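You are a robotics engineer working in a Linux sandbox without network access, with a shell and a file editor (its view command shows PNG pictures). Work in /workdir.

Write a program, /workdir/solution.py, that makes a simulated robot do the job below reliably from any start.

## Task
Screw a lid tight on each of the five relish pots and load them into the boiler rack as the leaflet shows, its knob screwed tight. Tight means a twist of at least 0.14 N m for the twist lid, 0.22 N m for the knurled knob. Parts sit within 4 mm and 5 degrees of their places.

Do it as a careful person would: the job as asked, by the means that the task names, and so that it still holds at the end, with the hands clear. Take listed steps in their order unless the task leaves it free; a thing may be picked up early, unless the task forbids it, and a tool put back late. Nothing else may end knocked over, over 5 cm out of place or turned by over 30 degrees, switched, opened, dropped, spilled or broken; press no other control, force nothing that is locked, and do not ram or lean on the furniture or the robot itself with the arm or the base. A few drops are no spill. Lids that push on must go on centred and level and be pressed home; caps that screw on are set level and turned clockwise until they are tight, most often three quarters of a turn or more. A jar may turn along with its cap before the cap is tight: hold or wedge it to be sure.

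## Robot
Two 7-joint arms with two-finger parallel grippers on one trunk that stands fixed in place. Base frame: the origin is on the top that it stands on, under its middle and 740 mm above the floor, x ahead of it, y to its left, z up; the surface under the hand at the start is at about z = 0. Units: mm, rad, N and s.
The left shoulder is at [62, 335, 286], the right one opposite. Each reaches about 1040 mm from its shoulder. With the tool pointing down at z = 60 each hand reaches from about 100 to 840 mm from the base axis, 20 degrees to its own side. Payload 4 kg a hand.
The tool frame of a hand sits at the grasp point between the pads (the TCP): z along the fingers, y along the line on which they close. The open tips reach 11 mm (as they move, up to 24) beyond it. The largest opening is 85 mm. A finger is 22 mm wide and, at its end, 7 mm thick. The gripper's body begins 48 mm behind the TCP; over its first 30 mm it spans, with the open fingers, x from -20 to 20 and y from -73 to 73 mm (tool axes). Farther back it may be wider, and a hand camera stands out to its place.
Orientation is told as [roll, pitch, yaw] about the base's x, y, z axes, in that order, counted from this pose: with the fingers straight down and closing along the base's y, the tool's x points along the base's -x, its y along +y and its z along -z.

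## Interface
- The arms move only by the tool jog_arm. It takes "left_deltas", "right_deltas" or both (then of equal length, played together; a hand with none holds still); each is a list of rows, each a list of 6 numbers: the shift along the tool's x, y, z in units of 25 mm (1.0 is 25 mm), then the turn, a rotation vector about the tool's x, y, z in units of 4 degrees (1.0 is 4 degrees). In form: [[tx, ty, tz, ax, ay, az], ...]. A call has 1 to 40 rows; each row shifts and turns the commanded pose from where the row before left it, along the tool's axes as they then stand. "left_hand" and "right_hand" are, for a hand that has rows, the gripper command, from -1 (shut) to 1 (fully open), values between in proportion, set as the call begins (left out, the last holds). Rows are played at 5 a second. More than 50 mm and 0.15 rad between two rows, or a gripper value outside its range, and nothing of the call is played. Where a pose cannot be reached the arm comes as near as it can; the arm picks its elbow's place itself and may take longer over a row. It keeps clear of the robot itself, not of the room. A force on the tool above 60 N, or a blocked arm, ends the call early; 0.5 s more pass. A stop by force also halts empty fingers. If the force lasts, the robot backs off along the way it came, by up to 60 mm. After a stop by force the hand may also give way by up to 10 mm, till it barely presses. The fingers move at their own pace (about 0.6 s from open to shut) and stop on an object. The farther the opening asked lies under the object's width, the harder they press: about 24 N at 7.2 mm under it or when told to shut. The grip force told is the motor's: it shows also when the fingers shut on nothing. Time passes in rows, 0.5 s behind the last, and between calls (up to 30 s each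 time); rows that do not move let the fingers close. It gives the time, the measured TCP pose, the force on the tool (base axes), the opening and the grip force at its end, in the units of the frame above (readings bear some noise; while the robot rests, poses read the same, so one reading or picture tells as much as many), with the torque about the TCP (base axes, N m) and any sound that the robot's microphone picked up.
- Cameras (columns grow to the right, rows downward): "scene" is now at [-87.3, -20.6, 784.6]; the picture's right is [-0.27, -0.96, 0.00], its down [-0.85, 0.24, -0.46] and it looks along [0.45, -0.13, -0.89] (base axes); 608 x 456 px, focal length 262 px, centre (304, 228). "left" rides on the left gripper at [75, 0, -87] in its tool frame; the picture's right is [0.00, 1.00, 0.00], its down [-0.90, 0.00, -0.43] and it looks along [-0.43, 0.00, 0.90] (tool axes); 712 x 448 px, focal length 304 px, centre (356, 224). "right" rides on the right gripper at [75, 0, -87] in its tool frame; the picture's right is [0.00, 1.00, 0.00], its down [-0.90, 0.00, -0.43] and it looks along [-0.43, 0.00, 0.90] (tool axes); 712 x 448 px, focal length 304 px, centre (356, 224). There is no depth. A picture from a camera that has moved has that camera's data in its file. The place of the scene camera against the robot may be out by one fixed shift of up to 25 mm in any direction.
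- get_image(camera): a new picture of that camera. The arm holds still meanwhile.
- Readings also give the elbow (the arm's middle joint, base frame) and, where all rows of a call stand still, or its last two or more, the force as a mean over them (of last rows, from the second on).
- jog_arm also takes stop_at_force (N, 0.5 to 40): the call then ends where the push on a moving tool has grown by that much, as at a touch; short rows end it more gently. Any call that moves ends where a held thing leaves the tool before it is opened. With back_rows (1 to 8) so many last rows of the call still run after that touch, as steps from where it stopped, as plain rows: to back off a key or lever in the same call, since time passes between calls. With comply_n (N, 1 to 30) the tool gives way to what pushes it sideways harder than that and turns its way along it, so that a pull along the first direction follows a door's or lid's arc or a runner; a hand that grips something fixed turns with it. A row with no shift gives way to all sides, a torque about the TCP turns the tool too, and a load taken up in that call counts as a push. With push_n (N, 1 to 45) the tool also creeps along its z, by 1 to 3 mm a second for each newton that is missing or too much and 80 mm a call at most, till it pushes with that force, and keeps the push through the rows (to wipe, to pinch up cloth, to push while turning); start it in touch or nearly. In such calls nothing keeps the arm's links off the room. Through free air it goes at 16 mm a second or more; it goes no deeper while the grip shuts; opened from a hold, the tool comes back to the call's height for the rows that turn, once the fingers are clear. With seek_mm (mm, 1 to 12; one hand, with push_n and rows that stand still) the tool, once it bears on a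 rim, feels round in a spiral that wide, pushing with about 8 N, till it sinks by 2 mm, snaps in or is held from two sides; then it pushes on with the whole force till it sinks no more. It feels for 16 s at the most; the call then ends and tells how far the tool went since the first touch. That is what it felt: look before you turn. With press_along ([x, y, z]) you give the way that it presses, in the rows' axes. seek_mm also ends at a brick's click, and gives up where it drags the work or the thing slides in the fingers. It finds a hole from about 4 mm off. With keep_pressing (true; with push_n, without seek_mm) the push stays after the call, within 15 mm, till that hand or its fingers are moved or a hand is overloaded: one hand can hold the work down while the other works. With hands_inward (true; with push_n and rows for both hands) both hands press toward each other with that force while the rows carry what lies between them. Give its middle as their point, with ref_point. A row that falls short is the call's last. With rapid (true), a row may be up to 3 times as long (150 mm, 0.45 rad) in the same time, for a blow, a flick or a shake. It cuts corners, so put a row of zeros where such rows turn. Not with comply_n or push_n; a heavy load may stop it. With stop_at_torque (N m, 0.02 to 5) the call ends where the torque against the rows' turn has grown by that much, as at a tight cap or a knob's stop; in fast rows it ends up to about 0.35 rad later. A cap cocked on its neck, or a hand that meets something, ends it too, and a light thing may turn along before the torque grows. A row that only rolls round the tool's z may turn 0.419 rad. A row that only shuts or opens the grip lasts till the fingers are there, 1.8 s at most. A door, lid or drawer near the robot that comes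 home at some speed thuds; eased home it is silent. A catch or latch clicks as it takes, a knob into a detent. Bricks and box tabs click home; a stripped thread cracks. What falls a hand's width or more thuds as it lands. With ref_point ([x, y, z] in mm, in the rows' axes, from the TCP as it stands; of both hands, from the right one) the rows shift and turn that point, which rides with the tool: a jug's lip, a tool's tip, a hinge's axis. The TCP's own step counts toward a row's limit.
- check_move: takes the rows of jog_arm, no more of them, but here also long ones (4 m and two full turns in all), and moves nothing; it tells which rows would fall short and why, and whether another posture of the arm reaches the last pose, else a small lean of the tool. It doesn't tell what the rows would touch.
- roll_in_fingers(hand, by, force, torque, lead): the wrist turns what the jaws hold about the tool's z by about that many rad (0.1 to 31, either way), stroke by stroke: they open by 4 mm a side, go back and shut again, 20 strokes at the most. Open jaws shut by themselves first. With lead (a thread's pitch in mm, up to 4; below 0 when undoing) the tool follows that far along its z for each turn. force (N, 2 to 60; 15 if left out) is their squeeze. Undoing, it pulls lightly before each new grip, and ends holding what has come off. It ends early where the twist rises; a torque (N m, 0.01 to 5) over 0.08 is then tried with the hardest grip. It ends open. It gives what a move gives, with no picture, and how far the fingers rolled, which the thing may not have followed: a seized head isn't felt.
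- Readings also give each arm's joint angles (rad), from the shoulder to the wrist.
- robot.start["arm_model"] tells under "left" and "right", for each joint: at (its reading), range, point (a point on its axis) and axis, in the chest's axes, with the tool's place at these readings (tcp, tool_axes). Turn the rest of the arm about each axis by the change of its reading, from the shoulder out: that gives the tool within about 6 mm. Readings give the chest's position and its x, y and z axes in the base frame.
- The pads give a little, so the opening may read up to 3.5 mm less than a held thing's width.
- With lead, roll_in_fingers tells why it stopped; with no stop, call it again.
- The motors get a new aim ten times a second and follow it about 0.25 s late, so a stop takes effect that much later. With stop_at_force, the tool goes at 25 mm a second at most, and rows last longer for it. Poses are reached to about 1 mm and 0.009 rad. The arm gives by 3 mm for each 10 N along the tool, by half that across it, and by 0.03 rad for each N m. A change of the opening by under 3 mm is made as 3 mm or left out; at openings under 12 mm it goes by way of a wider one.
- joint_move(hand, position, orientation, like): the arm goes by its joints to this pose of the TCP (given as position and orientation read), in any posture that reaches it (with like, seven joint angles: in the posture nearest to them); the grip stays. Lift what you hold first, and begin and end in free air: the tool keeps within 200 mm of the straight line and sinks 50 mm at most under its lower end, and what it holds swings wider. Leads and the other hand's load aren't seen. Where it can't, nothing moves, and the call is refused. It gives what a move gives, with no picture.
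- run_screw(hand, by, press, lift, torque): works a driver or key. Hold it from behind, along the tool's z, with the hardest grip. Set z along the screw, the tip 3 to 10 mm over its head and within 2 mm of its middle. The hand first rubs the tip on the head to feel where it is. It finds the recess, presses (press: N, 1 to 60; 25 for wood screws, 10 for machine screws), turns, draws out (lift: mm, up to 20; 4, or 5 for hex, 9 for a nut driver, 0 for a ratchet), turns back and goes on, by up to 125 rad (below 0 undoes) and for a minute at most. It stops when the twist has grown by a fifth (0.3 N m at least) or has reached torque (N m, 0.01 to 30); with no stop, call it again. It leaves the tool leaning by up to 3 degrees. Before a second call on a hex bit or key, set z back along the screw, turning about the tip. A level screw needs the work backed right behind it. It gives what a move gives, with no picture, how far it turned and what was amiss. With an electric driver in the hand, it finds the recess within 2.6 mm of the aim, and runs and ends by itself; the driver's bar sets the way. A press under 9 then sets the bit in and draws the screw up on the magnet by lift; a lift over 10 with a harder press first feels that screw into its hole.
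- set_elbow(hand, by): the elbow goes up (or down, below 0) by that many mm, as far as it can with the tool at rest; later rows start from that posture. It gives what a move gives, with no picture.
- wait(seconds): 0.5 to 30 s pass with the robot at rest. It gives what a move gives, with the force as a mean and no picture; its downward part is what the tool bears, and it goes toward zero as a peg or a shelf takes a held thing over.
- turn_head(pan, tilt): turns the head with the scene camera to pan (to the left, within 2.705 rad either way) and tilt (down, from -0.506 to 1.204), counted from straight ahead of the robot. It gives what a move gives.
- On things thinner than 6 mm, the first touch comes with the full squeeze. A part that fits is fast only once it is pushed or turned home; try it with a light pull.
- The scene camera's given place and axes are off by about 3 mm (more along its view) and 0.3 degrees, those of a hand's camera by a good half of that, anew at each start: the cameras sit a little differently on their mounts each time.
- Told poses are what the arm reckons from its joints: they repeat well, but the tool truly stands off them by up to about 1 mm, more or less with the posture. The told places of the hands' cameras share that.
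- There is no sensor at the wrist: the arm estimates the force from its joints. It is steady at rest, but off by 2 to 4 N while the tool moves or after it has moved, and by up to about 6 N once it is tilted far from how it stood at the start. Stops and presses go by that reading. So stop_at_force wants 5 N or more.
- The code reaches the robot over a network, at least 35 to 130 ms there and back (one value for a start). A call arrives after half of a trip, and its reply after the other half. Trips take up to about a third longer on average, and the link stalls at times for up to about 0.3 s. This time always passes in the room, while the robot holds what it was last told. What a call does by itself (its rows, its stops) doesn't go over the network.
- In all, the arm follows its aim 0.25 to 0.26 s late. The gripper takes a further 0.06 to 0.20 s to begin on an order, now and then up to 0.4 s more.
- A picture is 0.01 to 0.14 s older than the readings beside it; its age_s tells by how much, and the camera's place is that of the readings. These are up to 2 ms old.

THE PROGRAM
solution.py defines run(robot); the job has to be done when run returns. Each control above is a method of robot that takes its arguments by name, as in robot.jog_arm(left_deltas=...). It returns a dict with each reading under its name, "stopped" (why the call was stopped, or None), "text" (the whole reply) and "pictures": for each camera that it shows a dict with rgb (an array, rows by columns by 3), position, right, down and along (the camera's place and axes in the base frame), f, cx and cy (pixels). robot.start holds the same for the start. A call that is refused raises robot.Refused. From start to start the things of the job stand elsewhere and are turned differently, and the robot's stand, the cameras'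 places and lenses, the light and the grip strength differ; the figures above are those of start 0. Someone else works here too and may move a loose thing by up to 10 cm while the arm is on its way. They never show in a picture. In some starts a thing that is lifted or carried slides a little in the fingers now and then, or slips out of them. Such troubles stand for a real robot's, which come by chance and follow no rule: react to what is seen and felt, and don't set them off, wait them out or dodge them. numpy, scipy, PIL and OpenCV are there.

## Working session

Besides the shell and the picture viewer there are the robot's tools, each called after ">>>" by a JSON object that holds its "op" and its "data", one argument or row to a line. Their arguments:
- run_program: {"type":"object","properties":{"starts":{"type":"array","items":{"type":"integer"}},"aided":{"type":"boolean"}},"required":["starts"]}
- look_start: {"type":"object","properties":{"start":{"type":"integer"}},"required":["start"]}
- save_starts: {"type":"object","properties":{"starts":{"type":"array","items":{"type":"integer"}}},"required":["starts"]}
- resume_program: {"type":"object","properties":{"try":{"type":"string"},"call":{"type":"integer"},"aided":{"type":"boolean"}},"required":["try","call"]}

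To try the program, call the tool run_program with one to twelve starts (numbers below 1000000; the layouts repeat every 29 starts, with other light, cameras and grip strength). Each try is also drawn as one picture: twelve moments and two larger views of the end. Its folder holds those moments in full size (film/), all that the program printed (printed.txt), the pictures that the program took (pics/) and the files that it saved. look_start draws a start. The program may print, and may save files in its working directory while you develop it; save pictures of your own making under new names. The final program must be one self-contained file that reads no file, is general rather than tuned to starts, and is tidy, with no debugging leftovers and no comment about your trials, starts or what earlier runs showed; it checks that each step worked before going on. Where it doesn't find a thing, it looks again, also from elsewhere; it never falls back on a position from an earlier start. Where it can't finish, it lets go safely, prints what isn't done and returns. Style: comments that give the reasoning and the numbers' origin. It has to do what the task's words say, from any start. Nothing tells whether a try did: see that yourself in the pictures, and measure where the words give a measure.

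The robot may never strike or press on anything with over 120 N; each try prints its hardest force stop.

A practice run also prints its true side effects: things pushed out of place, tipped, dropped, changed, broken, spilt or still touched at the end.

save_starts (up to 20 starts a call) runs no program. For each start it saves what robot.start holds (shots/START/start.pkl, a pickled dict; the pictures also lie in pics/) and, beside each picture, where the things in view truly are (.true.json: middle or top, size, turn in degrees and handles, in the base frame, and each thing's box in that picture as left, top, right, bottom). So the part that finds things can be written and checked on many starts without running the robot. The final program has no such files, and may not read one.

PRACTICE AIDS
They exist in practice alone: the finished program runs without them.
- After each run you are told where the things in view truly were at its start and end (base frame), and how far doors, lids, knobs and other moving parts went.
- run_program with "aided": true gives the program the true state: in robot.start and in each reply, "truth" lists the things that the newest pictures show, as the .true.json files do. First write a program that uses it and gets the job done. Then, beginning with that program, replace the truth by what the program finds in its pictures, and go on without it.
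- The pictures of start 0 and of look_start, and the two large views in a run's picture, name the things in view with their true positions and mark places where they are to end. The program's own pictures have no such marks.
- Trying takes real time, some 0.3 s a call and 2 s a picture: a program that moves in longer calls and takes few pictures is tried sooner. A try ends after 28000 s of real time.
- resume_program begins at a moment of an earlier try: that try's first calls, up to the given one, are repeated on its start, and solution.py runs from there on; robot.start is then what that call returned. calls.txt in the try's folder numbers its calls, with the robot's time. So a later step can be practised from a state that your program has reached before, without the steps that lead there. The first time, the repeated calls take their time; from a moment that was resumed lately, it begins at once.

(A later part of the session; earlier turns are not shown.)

```bash
cd /workdir && ls && wc -l src/*.py && cat mk.sh && cat src/1_model.py
```

```text
dev
lay.py
mk.sh
pics
runs
shots
solution.py
src
start0
v
  390 src/1_model.py
  446 src/2_eyes.py
   50 src/2_truth.py
  141 src/3_room.py
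  732 src/4_job.py
  103 src/9_dev.py
 1862 total
#!/bin/bash
# mk.sh truth|dev|final
cd /workdir
case $1 in
 truth) cat src/1_model.py src/2_eyes.py src/2_truth.py src/3_room.py src/4_job.py src/9_dev.py > solution.py;;
 dev) cat src/1_model.py src/2_eyes.py src/3_room.py src/4_job.py src/9_dev.py > solution.py;;
 final) cat src/1_model.py src/2_eyes.py src/3_room.py src/4_job.py > solution.py;;
esac
python -c "import solution"
"""Load the boiler rack in the leaflet's order: divider, pots, lids, clamp disc, knob.

Lengths are in mm, angles in rad, and places in the base frame, with the table at z = 0.
The parts' sizes were measured in close pictures and with the fingers' opening.
"""
import heapq
from collections import Counter, defaultdict
from copy import copy
from dataclasses import dataclass, replace
from functools import lru_cache
from itertools import islice, product
from math import acos, asin, atan2, cos, pi, radians, sin, sqrt, tan

import cv2
import numpy as np
from scipy.optimize import least_squares
from scipy.spatial.transform import Rotation

UP = np.array([0.0, 0.0, 1.0])


class Trouble(Exception):
    """A step did not go as it should; the message says how."""


def heading(angle):
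    return np.array([cos(angle), sin(angle), 0.0])


def wrap(angle, period=2 * pi):
    return (angle + period / 2) % period - period / 2


def apart(a, b):
    """Distance between two places as seen from above."""
    return float(np.hypot(a[0] - b[0], a[1] - b[1]))


def circle(radius, z, count):
    angles = np.arange(count) * 2 * pi / count
    return np.column_stack([radius * np.cos(angles), radius * np.sin(angles), np.full(count, z)])


# ---------------------------------------------------------------------------- the parts

@dataclass(frozen=True)
class Kind:
    name: str
    count: int
    solids: tuple        # stacked cylinders (radius, top) that enclose it
    width: float = 0.0   # what the opening reads when it is held
    tips: float = 0.0    # height of the fingertips over its foot when it is held

    @property
    def radius(self):
        return self.solids[0][0]

    @property
    def height(self):
        return self.solids[-1][1]


RACK = Kind("rack", 1, ((94, 4), (7, 103)))
# Taken by the hub, with the tips clear of the rings and the palm clear of the rack's stud.
DIVIDER = Kind("divider", 1, ((88, 29), (12.5, 52)), width=24, tips=33)
# Taken by the body, which ends 50 up, with the tips over the divider's rings.
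POT = Kind("pot", 5, ((27, 68),), width=54, tips=33)
# The fingers thicken 5 mm over their tips; held so high, they pass over the neighbouring lids.
LID = Kind("lid", 5, ((26.5, 11),), width=52, tips=3.5)
DISC = Kind("disc", 1, ((69.5, 3), (13, 18)), width=26, tips=5)
KNOB = Kind("knob", 1, ((18, 33),), width=36, tips=15)
KINDS = (RACK, DISC, DIVIDER, POT, LID, KNOB)   # in the order in which they are told apart
# A pot with its lid on is taken by the lid, with the tips just over the glass's shoulder.
CLOSED_POT = Kind("closed pot", 5, ((27, 70.3),), width=52, tips=53)

FIFTH = 2 * pi / 5
RING_ORBIT = 56.0              # from the divider's hub to the middle of a ring
RING_TO_HOLES = radians(-18)   # the leaflet shows the rings so far from the rack's straight rows of holes
PLATE_TOP, RING_TOP, POST_TOP, STUD_TOP = 4.0, 33.0, 75.0, 103.0
LID_STARTS, LID_HOME = 66.3, 63.3   # a lid's foot where its thread begins, and half a turn later
KNOB_STARTS, KNOB_HOME = 100.7, 93.0   # the same for the knob, which takes six turns
KNOB_PITCH = 1.25                   # M8


@dataclass(eq=False)
class Thing:
    kind: Kind
    foot: np.ndarray     # the middle of its underside
    angle: float = 0.0   # towards a ring (divider) or along a straight row of holes (rack)
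    blur: float = 0.0    # how far off its place may be
    done: bool = False   # screwed tight or, for the divider, turned as the leaflet shows

    def ring(self, index):
        return self.foot + RING_ORBIT * heading(self.angle + index * FIFTH)


# ---------------------------------------------------------------------------- the arms

# From the robot's arm model: the shoulder, the three lengths from there to the TCP, and the
# distances from shoulder to wrist that the elbow's range leaves, less a margin.
SHOULDER = np.array([60.0, 330.0, 286.0])
UPPER_ARM, FOREARM, HAND = 421.0, 314.0, 310.0
NEAREST, FARTHEST = 255.0, 722.0
WIDE_OPEN = 85.0
PAD_HALF_WIDTH = 11.0
CAMERA_AHEAD = 75.0   # along the tool's x


def tip_reach(opening):
    """How far the fingertips lie beyond the TCP: they swing on 57 mm links, from 11 to 24."""
    return 10.7 + 0.96 * (sqrt(57.15 ** 2 - (opening / 2 - 4.9) ** 2) - 43)


@dataclass(frozen=True)
class Pose:
    """A tool pose whose fingers close level, so that a held thing stays upright.

    yaw is the heading of the camera's side; with lean the fingers point that way.
    """
    at: np.ndarray
    yaw: float
    lean: float = 0.0

    @property
    def axes(self):
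        x = heading(self.yaw) * cos(self.lean) + UP * sin(self.lean)
        z = heading(self.yaw) * sin(self.lean) - UP * cos(self.lean)
        return np.column_stack([x, heading(self.yaw - pi / 2), z])

    def moved(self, shift):
        return Pose(self.at + shift, self.yaw, self.lean)

    def raised(self, by):
        return self.moved(UP * by)

    def level(self, z):
        return self.raised(z - self.at[2])

    def back(self, by):
        return self.moved(-by * self.axes[:, 2])


def holding(kind, foot, yaw, lean):
    """The pose in which the pads' middle line, 10 mm behind the tips, crosses the thing's axis."""
    crossing = foot + UP * (kind.tips + PAD_HALF_WIDTH * abs(sin(lean)) + 10 * cos(lean))
    return Pose(crossing, yaw, lean).back(tip_reach(kind.width) - 10)


def line(start, end, step=40.0):
    """Poses along a straight move, within a row's limits of 50 mm and 0.15 rad."""
    shift, turn, tilt = end.at - start.at, wrap(end.yaw - start.yaw), end.lean - start.lean
    count = int(max(np.linalg.norm(shift) / step, np.hypot(turn, tilt) / 0.125)) + 1
    return [Pose(start.at + shift * s, start.yaw + turn * s, start.lean + tilt * s)
            for s in np.arange(1, count + 1) / count]


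@lru_cache
def hand_spheres(opening):
    """Spheres (x, y, z, radius) in tool axes that stand for the fingers, body, camera and wrist."""
    tip, face = tip_reach(opening), opening / 2
    half = [(x, face + 3.5, tip - back, 3.5) for x in (-8, 0, 8) for back in (3.5, 12, 22, 33)]
    half += [(x, face + 9, tip - back, 5) for x in (-3, 3) for back in (10, 20, 30, 40)]
    half += [(x, face + out, tip - back, 8) for x in (-8, 8) for out, back in ((12, 44), (26, 50))]
    half += [(x, y, z, 13) for x in (-8, 8) for y in (20, 40, 60) for z in (-60, -80)]
    half += [(x, y, -92, 20) for x in (50, 78) for y in (10, 30)]
    middle = [(0, 0, -60, 13), (0, 0, -105, 40)] + [(0, 0, z, 46) for z in (-150, -200, -250, -HAND)]
    return np.array(half + [(x, -y, z, r) for x, y, z, r in half] + middle, float)


@dataclass
class Load:
    thing: Thing
    offset: np.ndarray   # its foot in tool axes
    lean: float          # the tool's lean, with which it stands upright
    angle: float         # its angle less the tool's yaw


class Arm:
    def __init__(self, link, name):
        self.link, self.name = link, name
        self.side = 1 if name == "left" else -1
        self.shoulder = SHOULDER * [1, self.side, 1]
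        self.load = None
        self.opening = self.opening_sent = WIDE_OPEN   # a new opening goes out with the next rows
        self.aim_at, self.aim_axes = self.at, self.axes

    def reading(self, name):
        return np.array(self.link.readings[f"{self.name}_{name}"], float)

    @property
    def at(self):
        return self.reading("position")

    @property
    def axes(self):
        return Rotation.from_euler("xyz", self.reading("orientation")).as_matrix() @ np.diag([-1.0, 1, -1])

    @property
    def width(self):
        return float(self.reading("grip_width"))

    @property
    def twist(self):
        """The torque on the tool about the vertical. Its offset is steady only while the arm rests."""
        return float(self.reading("ft_torque")[2])

    @property
    def pose(self):
        """The commanded pose. The last joint's reading tells which way round the wrist is wound."""
        x, y, z = self.aim_axes.T
        roughly = self.azimuth(self.aim_at) - 0.7 * self.side * self.reading("joint angles")[6]
        return Pose(self.aim_at, roughly + wrap(atan2(y[0], -y[1]) - roughly), atan2(x[2], -z[2]))

    def azimuth(self, place):
        """The heading from the shoulder. With that yaw the last joint is in the middle of its range."""
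        return atan2(place[1] - self.shoulder[1], place[0] - self.shoulder[0])

    def yaws(self, place, yaw, period, limit=radians(130)):
        """The yaws that differ from this by whole periods and twist the wrist within a limit, least first."""
        least = wrap(yaw - self.azimuth(place), period)
        twists = sorted(least + period * np.arange(-2, 3), key=abs)
        return [self.azimuth(place) + twist for twist in twists if abs(twist) <= limit]

    def polar(self, pose):
        """A pose as seen from the shoulder: azimuth, distance, height, twist and lean."""
        azimuth = self.azimuth(pose.at)
        return np.array([azimuth, apart(pose.at, self.shoulder), pose.at[2], pose.yaw - azimuth, pose.lean])

    def cartesian(self, corner):
        azimuth, distance, z, twist, lean = corner
        return Pose(self.shoulder + distance * heading(azimuth), azimuth + twist, lean).level(z)

    def sweep(self, corners, step):
        """Poses that run evenly between polar corners: they stay in reach and within the wrist's stops."""
        poses = [self.cartesian(corners[0])]
        for a, b in zip(corners, corners[1:]):
            pieces = int(max(abs(b[0] - a[0]) / 0.3, abs(b[3] - a[3]) / 1.2)) + 1
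            for corner in np.linspace(a, b, pieces + 1)[1:]:
                poses += line(poses[-1], self.cartesian(corner), step)
        return poses

    def joints(self, pose):
        """Elbow and wrist with the elbow straight up, or None if the pose is out of reach."""
        along = pose.axes[:, 2]
        wrist = pose.at - HAND * along
        span = np.linalg.norm(wrist - self.shoulder)
        if not NEAREST < span < FARTHEST or apart(wrist, self.shoulder) < 120:
            return None
        out = (wrist - self.shoulder) / span
        up = (UP - out * out[2]) / sqrt(1 - out[2] ** 2)
        ahead = (span ** 2 + UPPER_ARM ** 2 - FOREARM ** 2) / (2 * span)
        elbow = self.shoulder + out * ahead + up * sqrt(UPPER_ARM ** 2 - ahead ** 2)
        # The wrist bends by 2.04 rad at most.
        return (elbow, wrist) if (wrist - elbow) @ along > FOREARM * cos(1.98) else None

    def spheres(self, pose, opening, load=None):
        """Spheres for the hand with its load and for the arm, or None if out of reach."""
        joints = self.joints(pose)
        if joints is None:
            return None
        hand = hand_spheres(opening).copy()
        hand[:, :3] = pose.at + hand[:, :3] @ pose.axes.T
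        if load:
            foot = pose.at + pose.axes @ load.offset
            radius, top = load.thing.kind.solids[0]
            rim = [circle(r - 3, z, int(r / 3)) for r in np.arange(radius, 10, -20) for z in (3, top)]
            rim = foot + np.vstack(rim)
            hand = np.vstack([hand, np.column_stack([rim, np.full(len(rim), 3)])])
        elbow, wrist = joints
        links = np.vstack([np.linspace((self.shoulder + elbow) / 2, elbow, 5), np.linspace(elbow, wrist, 7)])
        return hand, np.column_stack([links, np.full(len(links), 46)])

    def pose_for(self, foot, yaw):
        """The pose that puts the load's foot there."""
        pose = Pose(foot, yaw, self.load.lean)
        return pose.moved(-pose.axes @ self.load.offset)

    def load_foot(self):
        return self.at + self.axes @ self.load.offset

    def carried(self):
        """The load as it now stands."""
        return replace(self.load.thing, foot=self.load_foot(), angle=self.pose.yaw + self.load.angle)

    def rows(self, poses):
        at, axes, rows = self.aim_at, self.aim_axes, []
        for pose in poses:
            turn = Rotation.from_matrix(axes.T @ pose.axes).as_rotvec(degrees=True)
            rows.append([*(axes.T @ (pose.at - at) / 25), *(turn / 4)])
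            at, axes = pose.at, pose.axes
        return np.array(rows).tolist()

    def play(self, rows, **options):
        """Play rows and keep track of the commanded pose. Returns why it stopped, or None."""
        if self.opening != self.opening_sent:
            options[f"{self.name}_hand"] = 2 * self.opening / WIDE_OPEN - 1
        stopped = self.link.call("jog_arm", **{f"{self.name}_deltas": rows}, **options)["stopped"]
        self.opening_sent = self.opening
        for row in np.array(rows):
            self.aim_at = self.aim_at + self.aim_axes @ row[:3] * 25
            self.aim_axes = self.aim_axes @ Rotation.from_rotvec(row[3:] * 4, degrees=True).as_matrix()
        # The tool scatters by half a mm round its aim, so a reading corrects the reckoned aim
        # only in part. After a stop or a larger miss the reading is all there is to go by.
        miss = Rotation.from_matrix(self.aim_axes.T @ self.axes).as_rotvec()
        lost = stopped or np.linalg.norm(self.at - self.aim_at) > 2 or np.linalg.norm(miss) > 0.02
        trust = 1.0 if lost else 0.3
        self.aim_at = self.aim_at + trust * (self.at - self.aim_at)
        self.aim_axes = self.aim_axes @ Rotation.from_rotvec(trust * miss).as_matrix()
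        return stopped

    def follow(self, poses):
        """Move through free air. Two rows of rest at the end let the next picture be still."""
        poses = poses + poses[-1:] * 2
        for first in range(0, len(poses), 40):
            stopped = self.play(self.rows(poses[first:first + 40]))
            if stopped:
                raise Trouble(f"the {self.name} arm {stopped}")

    def go(self, *corners, step=30.0, within=4.0):
        """Move in straight lines, and correct until the tool is within so many mm of the last pose."""
        goal = corners[-1]
        for _ in range(4):
            self.follow([pose for a, b in zip((self.pose, *corners), corners) for pose in line(a, b, step)])
            if np.linalg.norm(self.at - goal.at) < within:
                return
            corners = [goal]
        if np.linalg.norm(self.at - goal.at) > 4:
            raise Trouble(f"the {self.name} hand did not get to its aim")

    def feel(self, pose, step=2.0):
        """Move until something is touched; 7 N is over the 4 N that the estimate may be off."""
        step = max(step, np.linalg.norm(pose.at - self.aim_at) / 38)
        return bool(self.play(self.rows(line(self.pose, pose, step)), stop_at_force=7))

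    def spin(self, angle, per_row, **options):
        """Turn clockwise, as seen from above, about the tool's own axis."""
        count = int(np.ceil(abs(angle) / per_row))
        return self.play([[0, 0, 0, 0, 0, float(np.degrees(angle)) / count / 4]] * count, **options)

    def press(self, force, **options):
        """Push straight down on the spot."""
        return self.play([[0] * 6] * 5, push_n=force, press_along=(-self.aim_axes[2]).tolist(), **options)

    def ease(self):
        """Take a push of 6 N off: the arm has given by 1.8 mm under it."""
        self.play([[0, 0, -1.8 / 25, 0, 0, 0]])

    def grip(self, opening):
        self.opening = opening
        self.play([[0] * 6] * 2)

    def can_follow(self, poses):
        """Ask the robot, which also knows its own body and its present posture."""
        rows = self.rows(poses[:-1][::len(poses) // 39 + 1] + poses[-1:])
        return "every row is in reach" in self.link.call("check_move", **{f"{self.name}_deltas": rows})["text"]

    def lift_elbow(self):
        """Jogging lets the elbow stray sideways, towards the wall or the mast: bring it back up."""
        joints = self.joints(self.pose)
        if joints and np.linalg.norm(self.reading("elbow") - joints[0]) > 90:
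            self.link.call("set_elbow", hand=self.name, by=300)
            self.aim_at, self.aim_axes = self.at, self.axes

    def unwind(self, pose):
        """Go by the joints to an upright pose, with the elbow up and the wrist untwisted."""
        elbow, wrist = self.joints(pose)
        upper, fore = (elbow - self.shoulder) / UPPER_ARM, (wrist - elbow) / FOREARM
        raised, bent = atan2(upper @ heading(pose.yaw), upper[2]), acos(upper @ fore)
        self.link.call("joint_move", hand=self.name, position=pose.at.tolist(),
                       orientation=[0, 0, wrap(pose.yaw + pi)],
                       like=[-self.side * pose.yaw, raised, 0, bent, 0, pi - raised - bent, 0])
        self.aim_at, self.aim_axes = self.at, self.axes


class Link:
    """The robot and its newest readings."""

    def __init__(self, robot):
        self.robot, self.readings = robot, robot.start

    def call(self, control, **arguments):
        try:
            reply = getattr(self.robot, control)(**arguments)
        except self.robot.Refused as refusal:
            raise Trouble(f"{control} was refused: {refusal}") from refusal
        if "left_position" in reply:
            self.readings = reply
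        return reply
```

```bash
cd /workdir && cat src/2_eyes.py
```

```text
# ---------------------------------------------------------------------------- outlines

@dataclass(frozen=True, eq=False)
class Rim:
    """Points along an upright wall that has this colour on its inside.

    Points and outward normals are complex numbers, x + iy, in the thing's own frame. Where the
    wall faces the camera its outline is its bottom edge, elsewhere its top edge.
    """
    colour: str
    points: np.ndarray
    normals: np.ndarray
    bottom: object
    top: object
    depth: float = 20.0   # how far inside the wall the colour is sure


def round_rim(colour, radius, bottom, top, count, middles=(0,), depth=20.0):
    """The rim of a cylinder; a radius below zero stands for a bore."""
    spokes = np.exp(2j * pi * np.arange(count) / count)
    points = np.concatenate([middle + abs(radius) * spokes for middle in middles])
    return Rim(colour, points, np.tile(np.sign(radius) * spokes, len(middles)), bottom, top, depth)


# For each kind its rims, and the least mean contrast that tells it from a chance likeness. Radii
# and heights are those at which the colours' edges show in close pictures. The relish is seen
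# through the pot's mouth: the glass bounds it on the near side, its own level on the far side.
OUTLINES = {
    RACK: ([round_rim("grey", 94, 0, 4, 90)], 0.45),
    DISC: ([round_rim("blue", 67.5, 1.5, 2.7, 60)], 0.45),
    DIVIDER: ([round_rim("blue", radius, 19, 29, 12, RING_ORBIT * np.exp(1j * FIFTH * np.arange(5)), depth=1.0)
               for radius in (30.5, -28.5)], 0.08),
    POT: ([round_rim("relish", 21.1, 68, 63, 36)], 0.42),
    LID: ([round_rim("gold", 25.8, -0.7, 9, 36)], 0.3),
    KNOB: ([round_rim("black", 17, 27, 28.5, 32)], 0.45),
    CLOSED_POT: ([round_rim("gold", 25.8, 58.6, 68.3, 36)], 0.3),
}
KNOB_SHANK = round_rim("black", 12, 0, 0, 32)   # shows under the head when the knob is held
# The rack's holes lie on four circles, each with a hole in each of the five straight rows.
HOLES = round_rim("dark", 2.5, PLATE_TOP, PLATE_TOP, 4, [
    radius * np.exp(2j * pi * n / count) for radius, count in ((30, 10), (46, 15), (62, 20), (78, 25)) for n in range(count)])

# The ways in which a place (x, y, z, angle) may be free, each scaled to shift an outline by a mm.
SLIDES, RISES, TURNS = [[1, 0, 0, 0], [0, 1, 0, 0]], [[0, 0, 1, 0]], [[0, 0, 0, 1 / RING_ORBIT]]


def joint_rims(things):
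    """The rims of all these things as one outline, about the first one's foot."""
    return [replace(rim, points=complex(*(thing.foot - things[0].foot)[:2]) + rim.points * np.exp(1j * thing.angle),
                    normals=rim.normals * np.exp(1j * thing.angle),
                    bottom=rim.bottom + thing.foot[2], top=rim.top + thing.foot[2])
            for thing in things for rim in OUTLINES[thing.kind][0]]


def hull(thing, margin=3.0):
    """Points whose hull encloses the thing; of a post or hub only as much as of the part under it."""
    radius, top = thing.kind.solids[0]
    return thing.foot + np.vstack([circle(radius + margin, z, 20) for z in (0, top + margin)])


def finger_hulls(opening):
    """The pads and the links behind them, in tool axes, as the hand camera shows them."""
    tip, face = tip_reach(opening), opening / 2
    pad = (face - 1, tip + 1), (face + 8, tip + 1), (face + 16, tip - 6), (face - 1, tip - 40), (face + 16, tip - 40)
    link = (face - 4, tip - 36), (face + 33, tip - 44), (4, -56), (face + 36, -75), (4, -75)
    return [np.array([(x, side * y, z) for x in (-half, half) for y, z in corners])
            for corners, half in ((pad, 12), (link, 20)) for side in (1, -1)]


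class Leaflet:
    """The leaflet on its stand: a wedge, given by the middle of its lower edge and the way it leans."""
    HALF_WIDTH, DEPTH, HEIGHT, LEAN = 210.0, 193.0, 265.0, radians(30)

    def __init__(self, front, angle):
        self.front, self.back, self.along = front, heading(angle), heading(angle + pi / 2)

    @classmethod
    def rims(cls):
        """Its lower edge, and the lower half of its sides, which have the table behind them."""
        across, up = np.linspace(-1, 1, 12) * (cls.HALF_WIDTH - 15), np.linspace(15, 140, 6)
        sides = [Rim("paper", up * tan(cls.LEAN) + side * cls.HALF_WIDTH, np.full(6, side), up, up)
                 for side in (1j, -1j)]
        return [Rim("paper", 1j * across, np.full(12, -1 + 0j), 0, 0), *sides]

    def hull(self):
        profile = (-3, 0), (self.DEPTH, 0), (self.HEIGHT * tan(self.LEAN), self.HEIGHT + 5)
        return np.array([self.front + side * (self.HALF_WIDTH + 5) * self.along + back * self.back + z * UP
                         for side in (1, -1) for back, z in profile])

    def distance(self, points):
        offsets = points - self.front
        behind, beside = offsets @ self.back, np.abs(offsets @ self.along) - self.HALF_WIDTH
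        across = np.maximum(behind - self.DEPTH, offsets[:, 2] * sin(self.LEAN) - behind * cos(self.LEAN))
        outside = np.where((beside > 0) & (across > 0), np.hypot(beside, across), np.maximum(beside, across))
        return np.maximum(outside, offsets[:, 2] - self.HEIGHT)


class Table:
    """The table's top, which lies square to the robot."""

    def __init__(self, low, high):
        self.low, self.high = low, high
        self.edges = [(heading(0), high[0]), (heading(pi / 2), high[1]),
                      (heading(pi), -low[0]), (heading(-pi / 2), -low[1])]

    def grid(self, step, margin):
        axes = [np.arange(low + margin, high - margin, step) for low, high in zip(self.low, self.high)]
        return np.stack(np.meshgrid(*axes, 0.0, indexing="ij"), axis=-1).reshape(-1, 3)


# ---------------------------------------------------------------------------- pictures

def ramp(values, low, high):
    return np.clip((values - low) / (high - low), 0, 1)


def lattice(counts):
    return np.array(list(product(*(range(-count, count + 1) for count in counts))), float)


class Picture:
    """A picture with its geometry, and maps of how much each pixel looks like each material."""

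    def __init__(self, shot, tints):
        """tints counts the yellowish tints in all of this camera's pictures; this one is added."""
        self.position = np.array(shot["position"], float)
        self.axes = np.array([shot["right"], shot["down"], shot["along"]], float)
        self.focal, self.centre = shot["f"], np.array([shot["cx"], shot["cy"]]) - 0.5
        # The ratios of red and blue to green do not change with the light's strength, and a
        # camera's cast only shifts their logarithms. The table has the commonest yellowish tint.
        red, green, blue = cv2.split(np.log(cv2.GaussianBlur(np.float32(shot["rgb"]), (0, 0), 0.7) + 4))
        red, blue, lit = red - green, blue - green, green > np.log(50)
        counts, reds, blues = np.histogram2d(red[lit], blue[lit], tints.shape, ((-0.27, 0.33), (-0.63, -0.23)))
        tints += counts
        row, column = np.unravel_index(cv2.GaussianBlur(tints, (0, 0), 1.5).argmax(), tints.shape)
        # Blue, grey, the table and gold lie near one line of tints, at a yellow of -0.9, 0, 1 and 2.
        # Red tells how far off that line a pixel is, and light how much brighter than the table nearby.
        self.yellow = 1 + (float(blues[column:column + 2].mean()) - blue) / 0.4
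        self.red = (red - float(reds[row:row + 2].mean())) / 0.4 - 0.25 * (self.yellow - 1)
        table = np.float32(lit & (np.hypot(self.yellow - 1, self.red) < 0.2))
        usual = (green * (table + 1e-3)).sum() / (table + 1e-3).sum()
        self.light = green - (cv2.blur(green * table, (121, 121)) + 0.02 * usual) / (cv2.blur(table, (121, 121)) + 0.02)
        self.light[green > np.log(250)] *= 3   # what is clipped is brighter than it shows
        self.hidden = np.zeros(green.shape, np.uint8)
        self.maps = {}

    def paint(self, colour):
        yellow, red, light = self.yellow, self.red, self.light
        match colour:
            case "table":
                return ramp(np.hypot(yellow - 1, 2 * red), 0.6, 0.3) * ramp(light, -1.0, -0.7)
            case "paper":
                return 1 - self.paint("table")
            case "gold":   # its highlights are paler, but brighter than the table
                return np.maximum(ramp(yellow, 1.15, 1.6), ramp(light, 0.15, 0.35) * ramp(yellow, 0.4, 0.8))
            case "relish":   # from pale pink in a highlight to deep red
                return 1.3 * np.sqrt(ramp(red, 0.1, 2.4))
            case "blue":
                return ramp(yellow + red, 0.9, -1.2)
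            case "grey":
                return ramp(yellow, 0.95, 0.05) * ramp(yellow, -0.7, -0.3) * ramp(red, 0.5, 0.2)
            case "black":   # its top is a dull grey, its sides mirror the table darkly
                return ramp(0.6 * (1 - yellow) - light, 0.4, 1.4) * ramp(yellow, -0.7, -0.3) * ramp(red, 0.5, 0.2)
            case "dark":   # the divider's blue rings are left out
                return np.where(self.paint("blue") > 0.6, np.nan, -light)

    def project(self, points):
        seen = (points - self.position) @ self.axes.T
        return np.clip(self.centre + self.focal * seen[..., :2] / np.maximum(seen[..., 2:], 1), -30000, 30000)

    def without(self, hulls):
        """The same picture, less what these hulls cover."""
        picture = copy(self)
        picture.hidden, picture.maps = self.hidden.copy(), {}
        for points in hulls:
            if ((points - self.position) @ self.axes[2]).max() > 1:
                cv2.fillConvexPoly(picture.hidden, cv2.convexHull(np.int32(self.project(points))), 1)
        return picture

    def sample(self, colour, points):
        """The colour's strength at rows of points; NaN where they are hidden or out of view."""
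        if colour not in self.maps:
            self.maps[colour] = np.float32(np.where(self.hidden, np.nan, self.paint(colour)))
        pixels = np.float32(self.project(points))
        return np.vstack([cv2.remap(self.maps[colour], part, None, cv2.INTER_LINEAR, borderValue=np.nan)
                          for part in np.array_split(pixels, len(pixels) // 30000 + 1)])

    def contrast(self, rims, places, gap):
        """How much more colour there is just inside the rims than outside, for places (x, y, z, angle)."""
        middles, turns = places[:, :1] + 1j * places[:, 1:2], np.exp(1j * places[:, 3:])
        # An edge is smeared over a pixel or so to each side.
        gap = np.maximum(gap, 1.2 * np.linalg.norm(places[:, :3] - self.position, axis=1, keepdims=True) / self.focal)
        parts = []
        for rim in rims:
            points, normals = middles + rim.points * turns, rim.normals * turns
            facing = ((complex(*self.position[:2]) - points) * normals.conj()).real > 0
            z = places[:, 2:3] + np.where(facing, rim.bottom, rim.top)
            inside, outside = (self.sample(rim.colour, np.dstack([xy.real, xy.imag, z]))
                               for xy in (points - np.minimum(gap, rim.depth) * normals, points + gap * normals))
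            parts.append(inside - outside)
        return np.hstack(parts)

    def scores(self, rims, places, gap, in_view=1.0):
        """The mean contrast for each place; less of it counts where less than this share is in view."""
        parts = (self.contrast(rims, part, gap) for part in np.array_split(places, len(places) // 1000 + 1))
        return np.concatenate([np.nan_to_num(part).mean(axis=1) / np.maximum(np.isfinite(part).mean(axis=1), in_view)
                               for part in parts])

    def likeness(self, kind, place, in_view):
        """The outline's contrast there as a multiple of the least one; none unless this share is in view."""
        rims, least = OUTLINES[kind]
        contrast = self.contrast(rims, place[None], 1.5)
        return np.nanmean(contrast) / least if np.isfinite(contrast).mean() >= in_view else 0.0

    def stands_free(self, thing):
        """Whether the table shows round it. That tells the knob from black parts of the robot."""
        radius, top = thing.kind.solids[0]
        around = self.sample("table", thing.foot + circle(radius + 9, top, 24)[None])
        return np.nan_to_num(around, nan=0.5).mean() > (0.62 if thing.kind is KNOB else 0.2)

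    def bare(self, thing):
        """Whether mostly the table shows where the thing's body or hub would be."""
        radius, top = thing.kind.solids[-1]
        body = thing.foot + np.array([circle(0.7 * radius, z, 6) for z in np.linspace(0, top, 4)])
        return np.nan_to_num(self.sample("table", body)).mean() > 0.55


def fit(pictures, rims, places, step, moves, in_view=1.0):
    """The place where the rims show best: the best of these, refined along the moves in ever finer steps."""
    while True:
        scores = sum(picture.scores(rims, places, 0.75 * step, in_view) for picture in pictures)
        best, step = places[scores.argmax()], step / 2
        if step < 0.1:
            return best
        places = best + step * lattice([2] * len(moves)) @ moves


def fit_near(picture, thing, reach, moves=SLIDES, in_view=1.0):
    """The place where the thing shows best, within that reach of where it is thought to be."""
    step, moves = min(4.0, reach / 2), moves + TURNS * (thing.kind is DIVIDER)
    places = [*thing.foot, thing.angle] + step * lattice([int(np.ceil(reach / step))] * len(moves)) @ moves
    return fit([picture], OUTLINES[thing.kind][0], places, step, moves, in_view)


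def sightings(picture, table, kinds):
    """The things on the table that the picture shows. What one covers cannot be taken for another."""
    found, grid = [], table.grid(5, margin=15)
    grid = grid[np.linalg.norm(grid - picture.position, axis=1) < 1200]   # beyond, the knob is under 9 pixels wide
    for kind in kinds:
        rims, least = OUTLINES[kind]
        radius, top = kind.solids[-1]
        coloured = np.nan_to_num(picture.sample(rims[0].colour, grid[:, None] + circle(0.7 * radius, top, 3)))
        angles = np.radians(np.arange(0, 72, 4)) if kind is DIVIDER else [0.0]
        places = np.array([(*foot, angle) for foot in grid[coloured.max(axis=1) > 0.5] for angle in angles])
        if not len(places):
            continue
        scores = picture.scores(rims, places, 4.0)
        for _ in range(kind.count + 5):
            if scores.max() < least / 2.5:
                break
            first = places[scores.argmax()]
            scores[np.hypot(*(places - first)[:, :2].T) < 1.7 * kind.radius] = 0
            place = fit_near(picture, Thing(kind, first[:3], first[3]), 4)
            thing = Thing(kind, place[:3], place[3], blur=np.linalg.norm(place[:3] - picture.position) / 100)
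            if picture.likeness(kind, place, 0.85) > 1 and picture.stands_free(thing) and not picture.bare(thing):
                found.append(thing)
                picture = picture.without([hull(thing, margin=-3.0)])
    return found


HEAD_PANS = (-0.6, 0.6, 0.0)   # together these views cover the table


class Eyes:
    """Takes the pictures, and keeps the room's list of things in line with them."""

    def __init__(self, link, room):
        self.link, self.room = link, room
        self.sought = KINDS
        self.refuted = []   # what was seen from afar but not from close by
        self.tints = defaultdict(lambda: np.zeros((60, 40)))
        self.shifts = defaultdict(lambda: np.zeros(3))   # each camera's true place less the told one

    def take(self, camera):
        picture = Picture(self.link.call("get_image", camera=camera)["pictures"][camera], self.tints[camera])
        return picture.without([self.room.leaflet.hull()] if self.room.leaflet else [])

    def from_head(self, pan):
        self.link.call("turn_head", pan=pan, tilt=1.15)
        picture = self.take("scene")
        picture.position += self.shifts["scene"]
        # The black fingertips would pass for the knob.
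        box = np.array(list(product((-45, 45), (-95, 95), (-130, 40))))
        return picture.without([arm.at + box @ arm.axes.T for arm in self.room.arms])

    def from_hand(self, arm):
        picture = self.take(arm.name)
        picture.position += self.shifts[arm.name] @ picture.axes
        picture.hidden[-25:] = 1   # the palm
        return picture.without([arm.at + points @ arm.axes.T for points in finger_hulls(arm.width)])

    # ------------------------------------------------------------------ the first survey

    def map_room(self, from_head, from_hands):
        """Find the table, the leaflet and the things, and how far the head camera's told place is out."""
        for _ in range(2):
            self.room.table = self.find_table(from_head + from_hands)
            self.room.leaflet = self.find_leaflet(from_head + from_hands)
            far, near = ([picture.without([self.room.leaflet.hull()]) for picture in pictures]
                         for pictures in (from_head, from_hands))
            if not self.shifts["scene"].any():
                self.shifts["scene"] = self.head_shift(far, near)
                for picture in from_head:
                    picture.position += self.shifts["scene"]
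        for picture in far + near:
            self.update(picture)

    @staticmethod
    def find_table(pictures):
        """The largest yellow patch; its neighbours are of other colours."""
        xs, ys = np.arange(-700, 1500, 10.0), np.arange(-1200, 1200, 10.0)
        plane = np.stack(np.meshgrid(xs, ys, 0.0, indexing="ij"), axis=-1)[:, :, 0]
        yellow = np.any([picture.sample("table", plane) > 0.7 for picture in pictures], axis=0)
        count, patches, sizes, _ = cv2.connectedComponentsWithStats(
            cv2.morphologyEx(np.uint8(yellow), cv2.MORPH_OPEN, np.ones((5, 5))))
        if count < 2:
            raise Trouble("no table in sight")
        top = patches == 1 + sizes[1:, cv2.CC_STAT_AREA].argmax()
        xs, ys = (axis[lengths > 0.25 * lengths.max()] for axis, lengths in ((xs, top.sum(1)), (ys, top.sum(0))))
        return Table((xs[0], ys[0]), (xs[-1], ys[-1]))

    def find_leaflet(self, pictures):
        table = self.room.table
        places = np.array([(*foot, angle) for foot in table.grid(24, 60) for angle in np.arange(54) * 2 * pi / 54])
        # Its stand is on the table too, which rules out the table's own edges.
        backs = places[:, :2] + Leaflet.DEPTH * np.column_stack([np.cos(places[:, 3]), np.sin(places[:, 3])])
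        places = places[((backs > table.low) & (backs < table.high)).all(axis=1)]
        place = fit(pictures, Leaflet.rims(), places, 24, SLIDES + [[0, 0, 0, 1 / Leaflet.HALF_WIDTH]])
        return Leaflet(place[:3], place[3])

    def head_shift(self, from_head, from_hands):
        """The shift that brings the things in the head's pictures onto those in the hands' pictures."""
        sure = [thing for picture in from_hands for thing in sightings(picture, self.room.table, KINDS)]
        slopes, misses = [], []
        for picture in from_head:
            for thing in sightings(picture, self.room.table, KINDS):
                ray = thing.foot + UP * thing.kind.solids[0][1] - picture.position
                for twin in sure:
                    if twin.kind is thing.kind and apart(twin.foot, thing.foot) < 50:
                        slopes += [[1, 0, -ray[0] / ray[2]], [0, 1, -ray[1] / ray[2]]]
                        misses += list((twin.foot - thing.foot)[:2])
        slopes = np.reshape(slopes, (-1, 3))
        return least_squares(lambda shift: [*(slopes @ shift - misses), *(shift / 8)], np.zeros(3),
                             loss="soft_l1", f_scale=3).x

    def calibrate(self, arm, pictures, rack):
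        """The rack stands at one place on the table, so where it seems to be tells the camera's error."""
        seeming = [fit_near(picture, rack, 8, SLIDES + RISES)[:3] for picture in pictures]
        slopes = [np.hstack([np.eye(3)[:, :2], -picture.axes.T]) for picture in pictures]
        x, y, *shift = np.linalg.lstsq(np.vstack(slopes), np.hstack(seeming), rcond=None)[0]
        rack.foot = np.array([x, y, 0.0])
        self.shifts[arm.name] += shift

    # ------------------------------------------------------------------ keeping track

    def update(self, picture):
        """Add what is newly in sight, move what has been moved, and forget what is gone."""
        room = self.room
        picture = picture.without(map(hull, room.loaded))
        seen = sightings(picture, room.table, [kind for kind in self.sought if kind is not RACK or not room.loaded])
        room.loose = [thing for thing in room.loose if thing.kind is RACK or not picture.bare(thing)
                      or any(new.kind is thing.kind and apart(new.foot, thing.foot) < thing.kind.radius for new in seen)]
        for new in seen:
            old = min(room.known(new.kind), key=lambda old: apart(old.foot, new.foot), default=None)
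            if not old or (new.kind is not RACK and apart(old.foot, new.foot) > 1.7 * new.kind.radius):
                if new.blur < 3.5 or all(apart(new.foot, ghost.foot) > 25 for ghost in room.known(new.kind, self.refuted)):
                    room.loose.append(new)
            elif new.blur < old.blur or apart(old.foot, new.foot) > new.blur + old.blur:
                old.foot, old.angle, old.blur = new.foot, new.angle, new.blur

    @staticmethod
    def measure(picture, thing, reach=8.0):
        """Fit the thing's place anew, within that reach; False if it does not show there.

        A thing that is expected needs less contrast than a new one: highlights can pale it.
        """
        place = fit_near(picture, thing, reach, in_view=0.4)
        if picture.likeness(thing.kind, place, 0.3) < 0.7:
            return False
        thing.foot, thing.angle, thing.blur = place[:3], place[3], 1.0
        return True

    def confirm(self, picture, thing):
        """Whether the thing shows within 3 mm of its place."""
        twin = copy(thing)
        return self.measure(picture, twin) and apart(twin.foot, thing.foot) < 3

    def measure_rack(self, picture, rack):
        """Fit the rack and what is in it as one piece, which someone may have moved; False if it does not show."""
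        stack = [rack, *self.room.loaded]
        rims, moves = joint_rims(stack), SLIDES + TURNS
        near = [*rack.foot, 0] + 3 * lattice([2, 2, 2]) @ moves
        far = fit_near(picture, rack, 130) * [1, 1, 1, 0] + 3 * lattice([60]) @ TURNS
        places = np.array([fit([picture], rims, first, 3, moves, in_view=0.3) for first in (near, far)])
        # What lies under other parts adds no contrast, so a true fit scores from 0.2 up.
        scores = picture.scores(rims, places, 1.5, in_view=0.3)
        self.dbg = scores, places
        if scores.max() < 0.15:
            return False
        *foot, angle = places[int(scores[1] > 1.3 * scores[0])]
        axis, turn = rack.foot, Rotation.from_rotvec(angle * UP)
        for thing in stack:
            thing.foot, thing.angle = foot + turn.apply(thing.foot - axis), thing.angle + angle
        return True

    @staticmethod
    def find_raised_lid(picture, seat):
        """The place of a lid near this ring that stands higher than a seated pot's; or None."""
        place = fit_near(picture, Thing(LID, seat + UP * 80), 28, SLIDES + RISES, in_view=0.4)
        return place[:3] if picture.likeness(LID, place, 0.3) > 1 else None

    @staticmethod
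    def measure_holes(picture, rack):
        """The rack's own angle shows only in its pattern of holes."""
        rack.angle = fit([picture], [HOLES], np.array([(*rack.foot, radians(n)) for n in range(72)]), 1, TURNS)[3]

    @staticmethod
    def measure_load(picture, arm):
        """Allow for what the load has slid in the fingers; False if it does not show between them."""
        thing, load = arm.carried(), arm.load
        rims = OUTLINES[thing.kind][0] + [KNOB_SHANK] * (thing.kind is KNOB)
        moves = [[*heading(arm.pose.yaw), 0], *RISES, [*arm.axes[:, 1], 0]] + TURNS * (thing.kind is DIVIDER)
        places = np.array([
            fit([picture], rims, [*thing.foot, thing.angle] + spacing * lattice(counts[:len(moves)]) @ moves,
                step, moves, in_view=0.3)
            for counts, spacing, step in (([1, 1, 2, 12], 1, 0.7), ([4, 4, 1, 4], 3, 3))])
        # Along the line of sight a fit scatters by 2 mm, more than the grasp does. So it counts
        # only if it is clearly better than any fit near the place where the thing was grasped.
        stayed, slid = picture.scores(rims, places, 1.5, in_view=0.3)
        *foot, angle = places[int(slid > 1.1 * stayed)]
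        if slid > 1.1 * stayed:
            load.offset = arm.axes.T @ (foot - arm.at) * [1, 0, 1]
        load.angle = angle - arm.pose.yaw
        return max(stayed, slid) > 0.25
```

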